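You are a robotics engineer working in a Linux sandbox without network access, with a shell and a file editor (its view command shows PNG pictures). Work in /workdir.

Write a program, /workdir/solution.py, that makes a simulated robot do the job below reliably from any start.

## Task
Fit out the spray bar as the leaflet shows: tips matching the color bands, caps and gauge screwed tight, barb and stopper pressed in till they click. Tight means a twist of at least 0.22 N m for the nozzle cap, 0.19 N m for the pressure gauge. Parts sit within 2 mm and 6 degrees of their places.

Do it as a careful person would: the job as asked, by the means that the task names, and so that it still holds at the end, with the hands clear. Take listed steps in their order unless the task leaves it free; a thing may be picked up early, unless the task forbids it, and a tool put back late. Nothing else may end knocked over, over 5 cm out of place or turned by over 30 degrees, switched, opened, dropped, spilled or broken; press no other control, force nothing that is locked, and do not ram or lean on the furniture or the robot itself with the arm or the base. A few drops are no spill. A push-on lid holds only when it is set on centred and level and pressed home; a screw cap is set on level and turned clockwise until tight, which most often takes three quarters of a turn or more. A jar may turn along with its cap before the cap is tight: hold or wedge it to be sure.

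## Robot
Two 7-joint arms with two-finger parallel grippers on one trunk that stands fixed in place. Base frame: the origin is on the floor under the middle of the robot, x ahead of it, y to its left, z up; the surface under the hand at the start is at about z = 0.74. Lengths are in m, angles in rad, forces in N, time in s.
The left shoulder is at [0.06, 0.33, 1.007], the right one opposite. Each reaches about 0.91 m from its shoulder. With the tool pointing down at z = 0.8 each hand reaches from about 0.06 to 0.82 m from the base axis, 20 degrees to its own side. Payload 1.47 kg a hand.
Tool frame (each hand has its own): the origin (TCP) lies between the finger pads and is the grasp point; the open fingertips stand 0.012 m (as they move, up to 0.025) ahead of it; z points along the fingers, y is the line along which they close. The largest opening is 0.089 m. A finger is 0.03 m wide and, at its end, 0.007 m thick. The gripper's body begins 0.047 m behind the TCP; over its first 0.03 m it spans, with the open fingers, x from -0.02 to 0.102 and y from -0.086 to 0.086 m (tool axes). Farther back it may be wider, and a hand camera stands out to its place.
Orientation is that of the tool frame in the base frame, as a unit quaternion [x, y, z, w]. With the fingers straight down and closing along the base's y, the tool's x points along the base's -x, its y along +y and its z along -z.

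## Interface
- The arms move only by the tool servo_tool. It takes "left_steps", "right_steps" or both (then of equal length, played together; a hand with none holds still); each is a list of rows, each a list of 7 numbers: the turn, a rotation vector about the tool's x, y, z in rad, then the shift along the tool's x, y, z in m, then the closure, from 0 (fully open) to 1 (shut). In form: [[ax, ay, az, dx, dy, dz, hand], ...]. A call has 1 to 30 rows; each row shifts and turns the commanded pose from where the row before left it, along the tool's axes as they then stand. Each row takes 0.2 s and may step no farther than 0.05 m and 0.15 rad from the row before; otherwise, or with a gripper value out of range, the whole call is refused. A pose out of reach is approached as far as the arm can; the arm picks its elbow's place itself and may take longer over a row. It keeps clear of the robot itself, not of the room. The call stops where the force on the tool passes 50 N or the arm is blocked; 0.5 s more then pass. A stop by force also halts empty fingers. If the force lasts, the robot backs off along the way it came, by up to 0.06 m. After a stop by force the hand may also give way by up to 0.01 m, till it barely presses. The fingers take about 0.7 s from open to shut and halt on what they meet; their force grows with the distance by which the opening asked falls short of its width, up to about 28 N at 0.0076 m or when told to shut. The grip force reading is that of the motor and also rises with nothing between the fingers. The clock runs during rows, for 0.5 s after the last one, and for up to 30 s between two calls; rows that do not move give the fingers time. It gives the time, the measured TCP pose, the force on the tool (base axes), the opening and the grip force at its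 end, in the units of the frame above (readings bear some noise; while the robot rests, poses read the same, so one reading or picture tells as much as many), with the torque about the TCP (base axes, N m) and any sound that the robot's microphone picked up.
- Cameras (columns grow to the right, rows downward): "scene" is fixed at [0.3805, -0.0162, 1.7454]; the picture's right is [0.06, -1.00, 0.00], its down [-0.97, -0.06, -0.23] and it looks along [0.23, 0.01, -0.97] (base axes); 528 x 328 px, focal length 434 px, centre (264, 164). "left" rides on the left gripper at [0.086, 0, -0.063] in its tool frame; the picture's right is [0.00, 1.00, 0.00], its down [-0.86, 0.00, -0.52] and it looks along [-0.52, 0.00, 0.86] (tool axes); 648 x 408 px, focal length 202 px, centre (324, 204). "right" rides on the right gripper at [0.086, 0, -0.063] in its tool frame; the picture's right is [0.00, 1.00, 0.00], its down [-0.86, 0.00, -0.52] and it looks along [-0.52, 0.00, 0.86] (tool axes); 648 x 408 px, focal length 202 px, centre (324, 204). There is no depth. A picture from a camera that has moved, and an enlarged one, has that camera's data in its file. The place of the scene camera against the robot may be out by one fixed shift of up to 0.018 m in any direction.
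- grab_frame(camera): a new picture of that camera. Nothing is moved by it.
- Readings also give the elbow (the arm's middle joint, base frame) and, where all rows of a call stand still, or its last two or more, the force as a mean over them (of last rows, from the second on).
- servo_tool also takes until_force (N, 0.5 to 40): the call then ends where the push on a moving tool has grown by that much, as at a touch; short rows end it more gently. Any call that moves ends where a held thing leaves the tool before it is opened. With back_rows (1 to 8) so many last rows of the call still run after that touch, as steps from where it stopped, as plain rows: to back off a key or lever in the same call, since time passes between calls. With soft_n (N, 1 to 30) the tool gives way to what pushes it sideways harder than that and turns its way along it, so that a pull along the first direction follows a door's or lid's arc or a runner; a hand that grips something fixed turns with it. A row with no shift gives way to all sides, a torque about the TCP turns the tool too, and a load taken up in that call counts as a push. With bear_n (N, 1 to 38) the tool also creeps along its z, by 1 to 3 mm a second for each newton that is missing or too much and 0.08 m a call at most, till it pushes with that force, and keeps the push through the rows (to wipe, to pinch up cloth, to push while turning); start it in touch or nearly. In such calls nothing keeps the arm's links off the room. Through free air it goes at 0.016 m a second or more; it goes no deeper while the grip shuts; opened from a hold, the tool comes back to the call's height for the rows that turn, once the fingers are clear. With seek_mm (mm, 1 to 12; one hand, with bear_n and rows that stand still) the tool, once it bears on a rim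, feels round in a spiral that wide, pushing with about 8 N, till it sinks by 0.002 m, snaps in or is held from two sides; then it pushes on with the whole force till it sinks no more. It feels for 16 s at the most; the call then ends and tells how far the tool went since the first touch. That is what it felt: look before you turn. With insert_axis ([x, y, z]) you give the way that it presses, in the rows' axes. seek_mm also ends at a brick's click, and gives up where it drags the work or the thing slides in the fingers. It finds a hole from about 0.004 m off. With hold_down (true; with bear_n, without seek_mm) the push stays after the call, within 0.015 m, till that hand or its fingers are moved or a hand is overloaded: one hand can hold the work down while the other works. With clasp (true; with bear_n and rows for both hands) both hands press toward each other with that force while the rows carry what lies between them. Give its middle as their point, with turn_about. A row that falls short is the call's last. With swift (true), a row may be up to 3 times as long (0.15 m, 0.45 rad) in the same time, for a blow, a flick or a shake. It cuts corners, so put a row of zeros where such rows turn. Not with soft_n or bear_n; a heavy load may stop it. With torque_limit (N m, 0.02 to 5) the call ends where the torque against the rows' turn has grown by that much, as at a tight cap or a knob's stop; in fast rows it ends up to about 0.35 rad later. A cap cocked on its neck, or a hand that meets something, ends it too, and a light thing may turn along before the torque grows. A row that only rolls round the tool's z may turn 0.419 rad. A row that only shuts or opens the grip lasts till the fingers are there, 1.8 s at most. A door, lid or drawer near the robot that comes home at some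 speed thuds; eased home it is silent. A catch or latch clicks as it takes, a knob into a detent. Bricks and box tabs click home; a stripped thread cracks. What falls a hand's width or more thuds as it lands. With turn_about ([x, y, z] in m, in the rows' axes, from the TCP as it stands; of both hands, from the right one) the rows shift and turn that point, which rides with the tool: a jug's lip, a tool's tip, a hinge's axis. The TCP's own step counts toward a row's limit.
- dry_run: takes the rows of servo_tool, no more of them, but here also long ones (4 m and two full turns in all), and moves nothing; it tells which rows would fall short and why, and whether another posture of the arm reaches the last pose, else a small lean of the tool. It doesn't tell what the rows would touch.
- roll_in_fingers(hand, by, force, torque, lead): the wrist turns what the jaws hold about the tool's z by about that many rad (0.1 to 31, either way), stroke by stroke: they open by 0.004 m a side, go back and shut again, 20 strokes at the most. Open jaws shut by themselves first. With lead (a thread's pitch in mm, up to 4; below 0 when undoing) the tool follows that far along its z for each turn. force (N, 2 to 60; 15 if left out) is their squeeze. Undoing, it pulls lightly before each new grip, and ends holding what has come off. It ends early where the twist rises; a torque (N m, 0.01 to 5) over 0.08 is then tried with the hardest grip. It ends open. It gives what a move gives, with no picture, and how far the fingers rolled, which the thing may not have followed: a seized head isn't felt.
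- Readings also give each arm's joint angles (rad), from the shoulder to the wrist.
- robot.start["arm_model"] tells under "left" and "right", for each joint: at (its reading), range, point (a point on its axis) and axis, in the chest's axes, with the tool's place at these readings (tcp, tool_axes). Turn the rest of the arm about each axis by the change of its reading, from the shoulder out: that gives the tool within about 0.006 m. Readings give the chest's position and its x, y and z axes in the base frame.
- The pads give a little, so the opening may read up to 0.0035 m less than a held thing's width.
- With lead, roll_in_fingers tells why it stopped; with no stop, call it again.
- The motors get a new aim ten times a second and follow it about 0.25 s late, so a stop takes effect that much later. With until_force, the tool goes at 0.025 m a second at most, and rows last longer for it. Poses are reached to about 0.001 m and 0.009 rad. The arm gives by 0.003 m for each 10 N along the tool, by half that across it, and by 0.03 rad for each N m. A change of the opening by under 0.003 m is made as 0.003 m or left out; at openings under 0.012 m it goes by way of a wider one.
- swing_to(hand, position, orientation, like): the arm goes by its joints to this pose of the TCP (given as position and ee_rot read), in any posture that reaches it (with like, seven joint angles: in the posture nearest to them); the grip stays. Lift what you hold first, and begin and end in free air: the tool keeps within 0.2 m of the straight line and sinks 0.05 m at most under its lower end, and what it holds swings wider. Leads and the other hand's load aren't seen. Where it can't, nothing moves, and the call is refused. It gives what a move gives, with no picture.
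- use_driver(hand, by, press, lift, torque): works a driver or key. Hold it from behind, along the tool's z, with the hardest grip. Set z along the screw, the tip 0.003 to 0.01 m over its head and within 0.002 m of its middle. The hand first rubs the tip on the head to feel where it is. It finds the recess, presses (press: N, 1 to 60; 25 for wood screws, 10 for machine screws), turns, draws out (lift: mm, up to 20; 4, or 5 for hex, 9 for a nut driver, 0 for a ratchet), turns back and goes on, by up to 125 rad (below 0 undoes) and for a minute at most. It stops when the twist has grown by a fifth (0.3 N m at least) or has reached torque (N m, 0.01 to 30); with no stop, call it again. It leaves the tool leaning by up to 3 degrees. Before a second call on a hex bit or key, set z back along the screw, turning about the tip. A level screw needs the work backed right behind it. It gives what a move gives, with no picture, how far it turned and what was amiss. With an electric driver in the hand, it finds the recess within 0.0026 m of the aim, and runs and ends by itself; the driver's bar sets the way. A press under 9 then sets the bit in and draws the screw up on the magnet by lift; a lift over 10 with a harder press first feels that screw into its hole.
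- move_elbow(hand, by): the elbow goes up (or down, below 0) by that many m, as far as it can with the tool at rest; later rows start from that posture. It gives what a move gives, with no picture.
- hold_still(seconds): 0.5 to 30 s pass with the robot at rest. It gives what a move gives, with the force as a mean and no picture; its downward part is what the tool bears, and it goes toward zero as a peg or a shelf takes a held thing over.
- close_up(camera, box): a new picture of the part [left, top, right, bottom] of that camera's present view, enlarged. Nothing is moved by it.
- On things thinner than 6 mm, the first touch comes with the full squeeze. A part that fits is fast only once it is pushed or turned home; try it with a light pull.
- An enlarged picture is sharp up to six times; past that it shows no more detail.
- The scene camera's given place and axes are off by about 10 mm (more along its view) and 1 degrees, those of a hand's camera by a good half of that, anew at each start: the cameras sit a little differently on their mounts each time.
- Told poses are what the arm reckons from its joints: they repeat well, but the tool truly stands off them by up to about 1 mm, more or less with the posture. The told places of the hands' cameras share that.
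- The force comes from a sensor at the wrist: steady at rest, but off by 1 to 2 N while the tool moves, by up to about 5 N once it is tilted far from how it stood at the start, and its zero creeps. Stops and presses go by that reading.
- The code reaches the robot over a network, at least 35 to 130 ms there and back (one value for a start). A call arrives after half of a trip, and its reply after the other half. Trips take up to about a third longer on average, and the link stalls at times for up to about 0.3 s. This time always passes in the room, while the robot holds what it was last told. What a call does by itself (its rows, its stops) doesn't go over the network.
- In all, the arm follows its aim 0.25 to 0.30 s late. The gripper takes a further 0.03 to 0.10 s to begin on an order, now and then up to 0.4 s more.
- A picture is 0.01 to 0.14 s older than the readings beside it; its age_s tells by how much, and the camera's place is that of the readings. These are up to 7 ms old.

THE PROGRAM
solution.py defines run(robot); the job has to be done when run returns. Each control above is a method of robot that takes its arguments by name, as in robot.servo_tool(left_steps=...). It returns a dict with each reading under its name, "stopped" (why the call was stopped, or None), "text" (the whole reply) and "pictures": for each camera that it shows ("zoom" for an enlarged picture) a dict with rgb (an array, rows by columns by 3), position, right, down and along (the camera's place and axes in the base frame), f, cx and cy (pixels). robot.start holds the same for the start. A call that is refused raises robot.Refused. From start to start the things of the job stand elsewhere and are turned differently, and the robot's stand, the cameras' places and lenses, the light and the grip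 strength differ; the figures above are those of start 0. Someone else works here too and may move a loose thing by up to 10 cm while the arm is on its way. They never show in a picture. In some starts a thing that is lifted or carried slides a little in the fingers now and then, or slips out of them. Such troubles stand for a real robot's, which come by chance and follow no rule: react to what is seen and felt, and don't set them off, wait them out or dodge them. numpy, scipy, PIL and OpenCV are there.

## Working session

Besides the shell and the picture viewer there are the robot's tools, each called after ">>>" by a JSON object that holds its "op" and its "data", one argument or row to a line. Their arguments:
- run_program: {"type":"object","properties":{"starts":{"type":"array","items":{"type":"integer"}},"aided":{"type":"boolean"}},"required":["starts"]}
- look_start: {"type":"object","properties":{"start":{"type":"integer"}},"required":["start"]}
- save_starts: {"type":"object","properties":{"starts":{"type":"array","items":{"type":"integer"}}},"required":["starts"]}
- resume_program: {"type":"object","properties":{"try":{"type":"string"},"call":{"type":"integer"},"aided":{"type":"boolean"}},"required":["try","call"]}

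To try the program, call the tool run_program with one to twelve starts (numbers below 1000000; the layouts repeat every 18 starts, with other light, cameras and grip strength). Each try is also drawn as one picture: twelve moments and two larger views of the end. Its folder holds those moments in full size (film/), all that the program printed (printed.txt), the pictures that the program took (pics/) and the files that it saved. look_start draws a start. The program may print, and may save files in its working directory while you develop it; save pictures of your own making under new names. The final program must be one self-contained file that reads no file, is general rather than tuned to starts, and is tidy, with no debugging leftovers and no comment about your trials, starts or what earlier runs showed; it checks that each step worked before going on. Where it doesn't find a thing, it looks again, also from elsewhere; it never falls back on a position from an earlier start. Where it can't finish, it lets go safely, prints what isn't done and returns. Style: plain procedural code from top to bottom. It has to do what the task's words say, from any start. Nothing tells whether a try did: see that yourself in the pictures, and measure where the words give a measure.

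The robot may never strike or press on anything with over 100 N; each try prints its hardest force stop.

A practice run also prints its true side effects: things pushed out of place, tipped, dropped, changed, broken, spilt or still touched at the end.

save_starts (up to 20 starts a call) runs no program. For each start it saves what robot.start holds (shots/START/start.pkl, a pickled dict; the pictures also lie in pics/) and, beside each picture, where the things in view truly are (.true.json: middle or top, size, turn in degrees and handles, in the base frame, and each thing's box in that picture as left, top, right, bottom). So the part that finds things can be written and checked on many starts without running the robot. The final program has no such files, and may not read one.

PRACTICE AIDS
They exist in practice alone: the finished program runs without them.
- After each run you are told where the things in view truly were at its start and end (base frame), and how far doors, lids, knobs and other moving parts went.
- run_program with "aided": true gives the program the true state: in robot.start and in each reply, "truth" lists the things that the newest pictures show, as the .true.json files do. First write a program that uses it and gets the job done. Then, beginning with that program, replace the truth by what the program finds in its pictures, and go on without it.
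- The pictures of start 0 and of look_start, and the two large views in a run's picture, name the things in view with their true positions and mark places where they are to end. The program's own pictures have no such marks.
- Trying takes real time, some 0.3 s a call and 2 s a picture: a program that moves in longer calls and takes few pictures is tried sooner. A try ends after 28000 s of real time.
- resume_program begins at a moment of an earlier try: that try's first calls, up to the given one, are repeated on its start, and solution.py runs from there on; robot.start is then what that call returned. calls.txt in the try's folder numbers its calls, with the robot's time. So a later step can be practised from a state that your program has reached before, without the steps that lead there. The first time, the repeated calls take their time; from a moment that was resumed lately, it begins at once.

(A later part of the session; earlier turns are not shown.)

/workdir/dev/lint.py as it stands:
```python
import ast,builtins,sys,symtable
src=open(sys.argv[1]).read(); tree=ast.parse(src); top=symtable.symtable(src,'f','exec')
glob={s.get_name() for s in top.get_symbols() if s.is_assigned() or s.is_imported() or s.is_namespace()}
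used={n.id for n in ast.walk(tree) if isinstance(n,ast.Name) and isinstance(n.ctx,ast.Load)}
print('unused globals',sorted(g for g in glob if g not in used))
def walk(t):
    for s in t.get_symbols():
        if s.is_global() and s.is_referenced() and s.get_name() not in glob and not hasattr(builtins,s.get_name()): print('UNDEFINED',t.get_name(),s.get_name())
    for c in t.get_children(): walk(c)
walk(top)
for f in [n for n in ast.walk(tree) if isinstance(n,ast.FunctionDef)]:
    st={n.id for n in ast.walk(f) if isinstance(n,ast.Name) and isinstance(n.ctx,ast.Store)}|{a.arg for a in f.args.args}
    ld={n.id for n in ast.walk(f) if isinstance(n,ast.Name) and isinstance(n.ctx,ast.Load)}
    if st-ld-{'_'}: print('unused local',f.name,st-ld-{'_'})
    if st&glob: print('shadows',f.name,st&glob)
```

View /workdir/v/a.png

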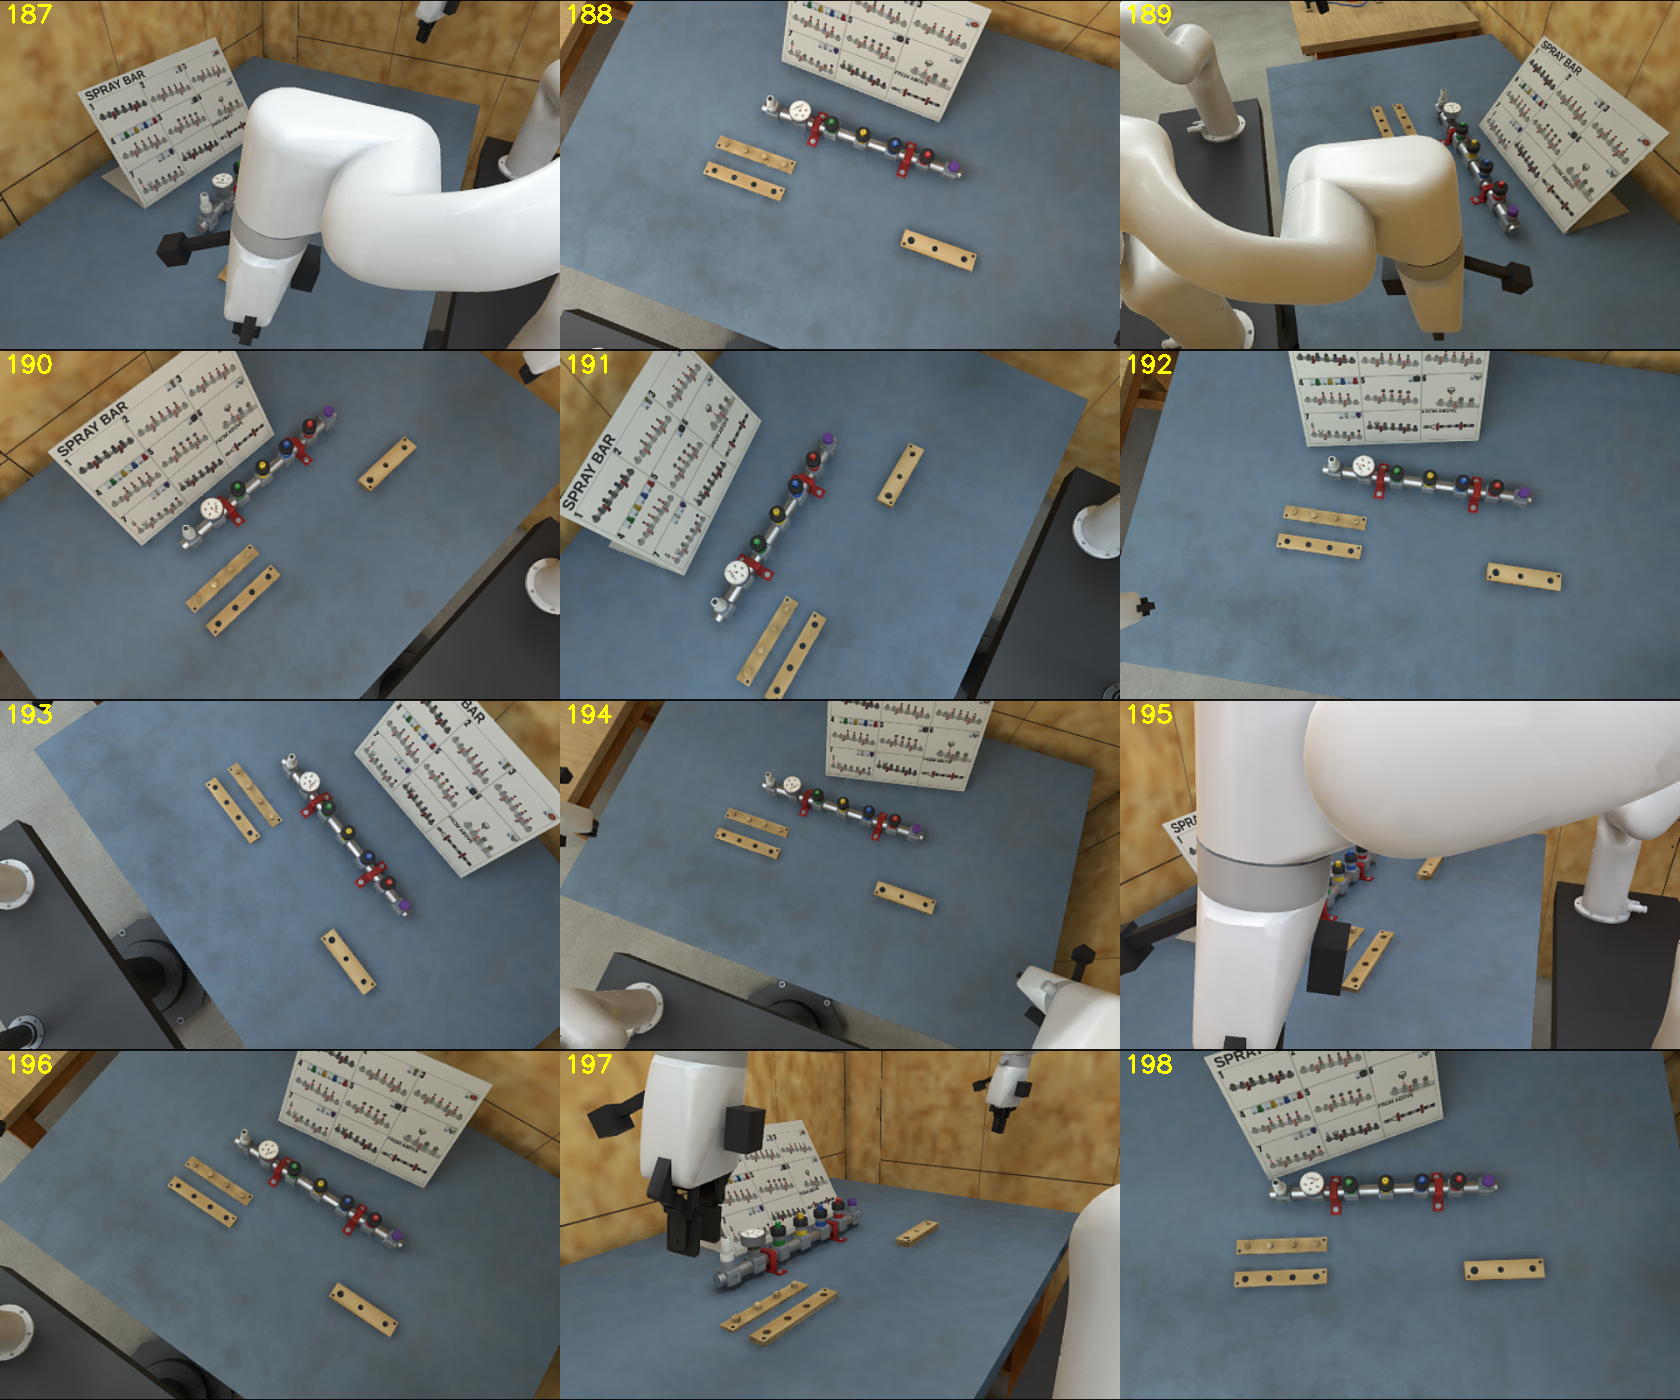

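View /workdir/v/b.png

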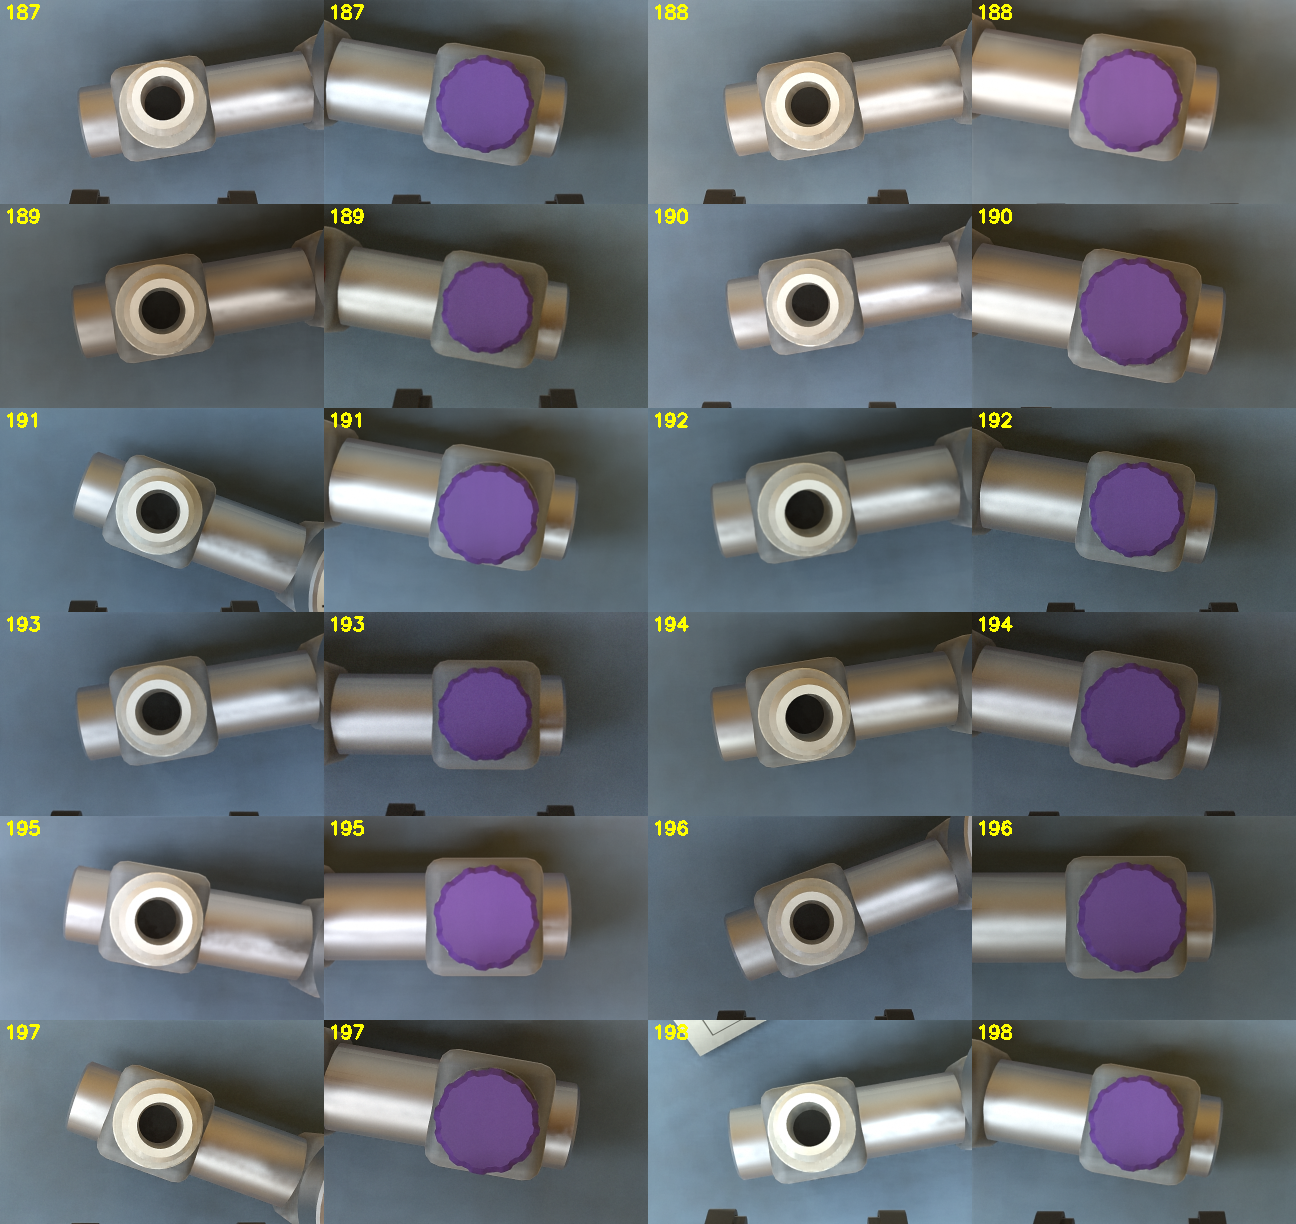

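```bash
cd /workdir && python3 - <<'E'
import cv2,glob,os,json,numpy as np
rows=[]
for d in ['runs/057_start179','runs/059_start195','runs/059_start187']:
    fs=sorted(glob.glob(d+'/pics/*.png'),key=lambda f:int(os.path.basename(f).split('_')[0]))[-15:]
    ims=[]
    for f in fs:
        im=cv2.resize(cv2.imread(f),(324,204),interpolation=cv2.INTER_AREA)
        cv2.putText(im,d[-3:]+' '+os.path.basename(f)[:-4],(4,18),0,0.5,(0,255,255),2); ims.append(im)
    rows+=[np.hstack(ims[i:i+5]) for i in (0,5)]
cv2.imwrite('v/a.png',np.vstack(rows))
E
python3 dev/lint.py solution.py | grep -v shadows; grep -n -E "open\(|imread|imwrite|pickle|np\.load|np\.save|truth|^import|^from" solution.py; grep -n -i -E "#.*(trial|start [0-9]|earlier run|debug|TODO)" solution.py; sed -n 1,30p solution.py
```

```text
unused globals ['_', 'run']
8:import cv2
9:import numpy as np
10:from scipy.ndimage import gaussian_filter1d, map_coordinates, maximum_filter1d
11:from scipy.optimize import linear_sum_assignment
12:from scipy.spatial.transform import Rotation
"""Fit out the spray bar: strainers, gaskets, tips, caps, gauge, then barb and stopper.

Every part is found and measured with the hand cameras.  The bar may stand beyond the reach of an
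upright tool, so the hands work leaning outward, camera on top, and hold the parts at that slant.
A tool pose is a place, a heading (where the camera side points) and a lean; the jaws close level.
Lengths are in metres and angles in radians, except where a name or a comment says mm.
"""
import cv2
import numpy as np
from scipy.ndimage import gaussian_filter1d, map_coordinates, maximum_filter1d
from scipy.optimize import linear_sum_assignment
from scipy.spatial.transform import Rotation

MM = 0.001
DEG = np.pi / 180
UP = np.array([0.0, 0.0, 1.0])
TABLE = 0.74
TRAVEL_Z = 0.91
SIDE = {"left": 1, "right": -1}
OTHER = {"left": "right", "right": "left"}
FULL_OPEN = 0.0888
CAMERA_PLACE = np.array([0.086, 0.0, -0.063])
CAMERA_AXES = np.array([[0.0, -0.856, -0.517], [1.0, 0.0, 0.0], [0.0, -0.517, 0.856]])

arms = {}       # per hand: commanded pose, jaw closure, camera calibration
world = {}      # the robot, its last readings, and what has been seen of the table


class Trouble(Exception):
    """A step did not work out; the text says how."""
```

View /workdir/v/a.png

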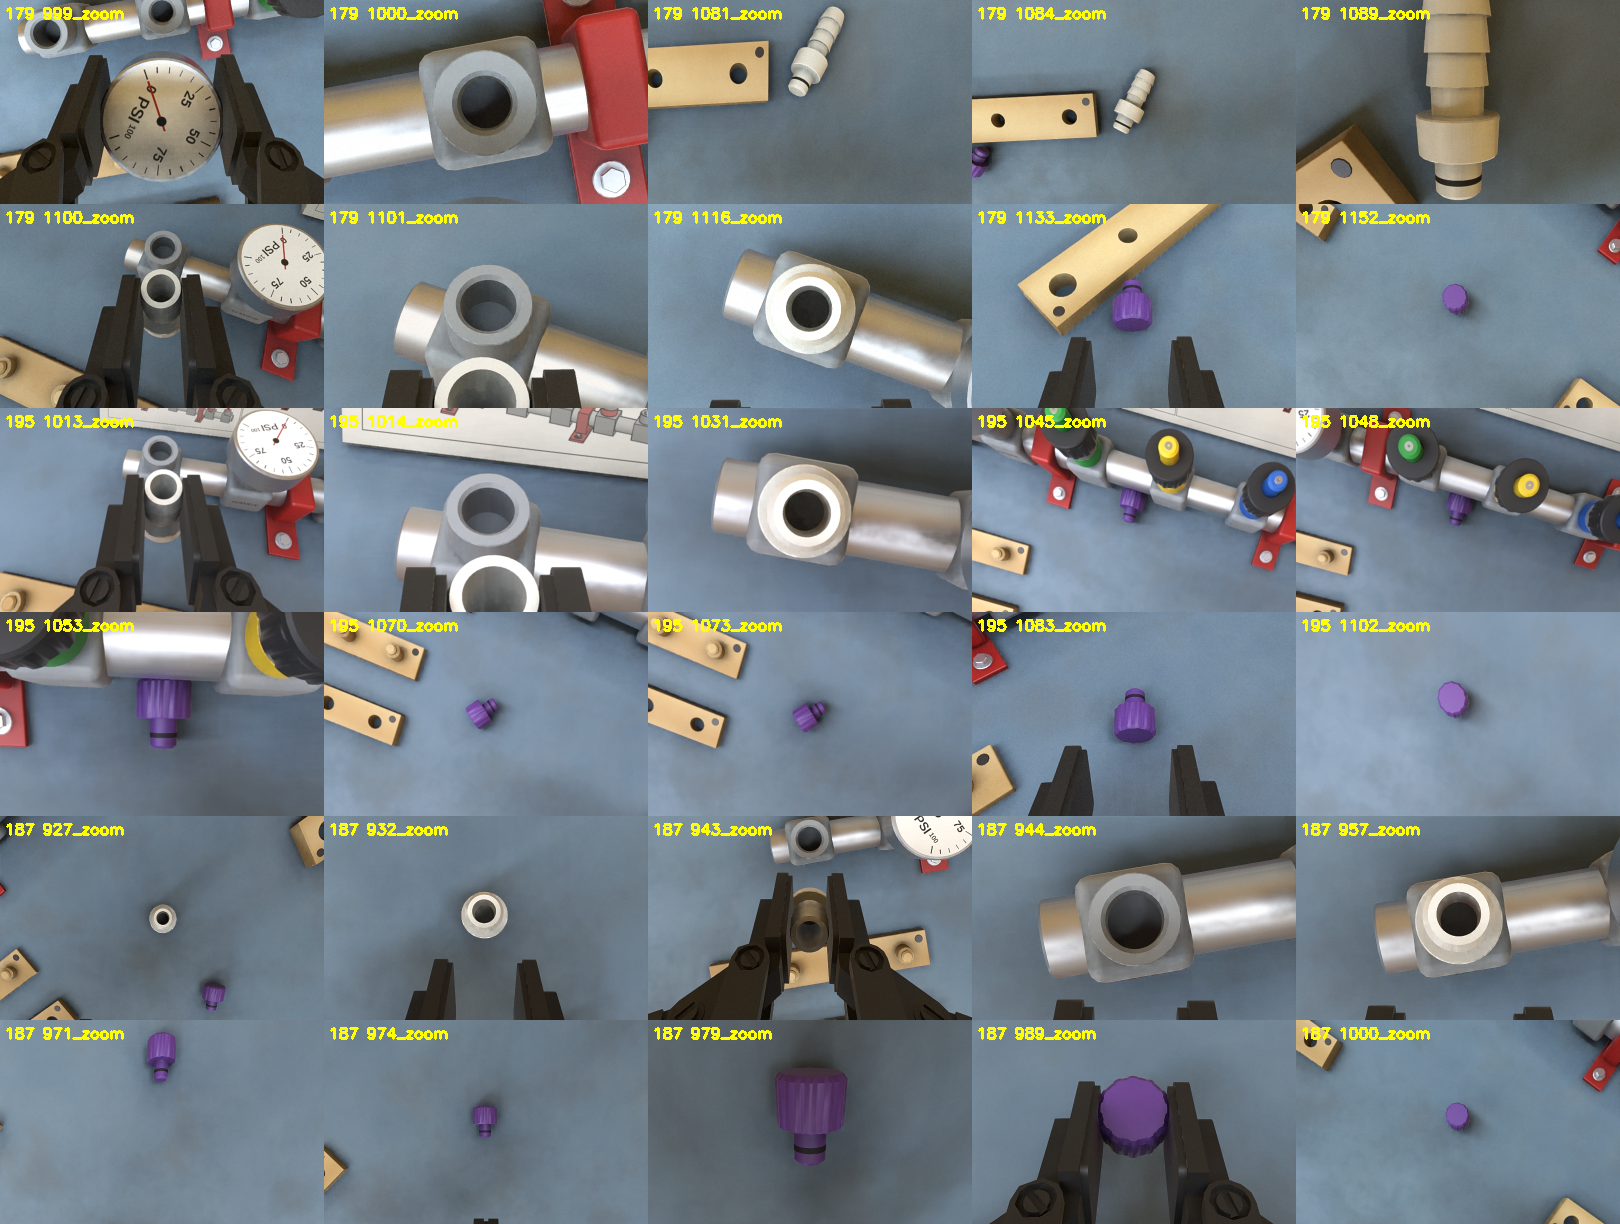

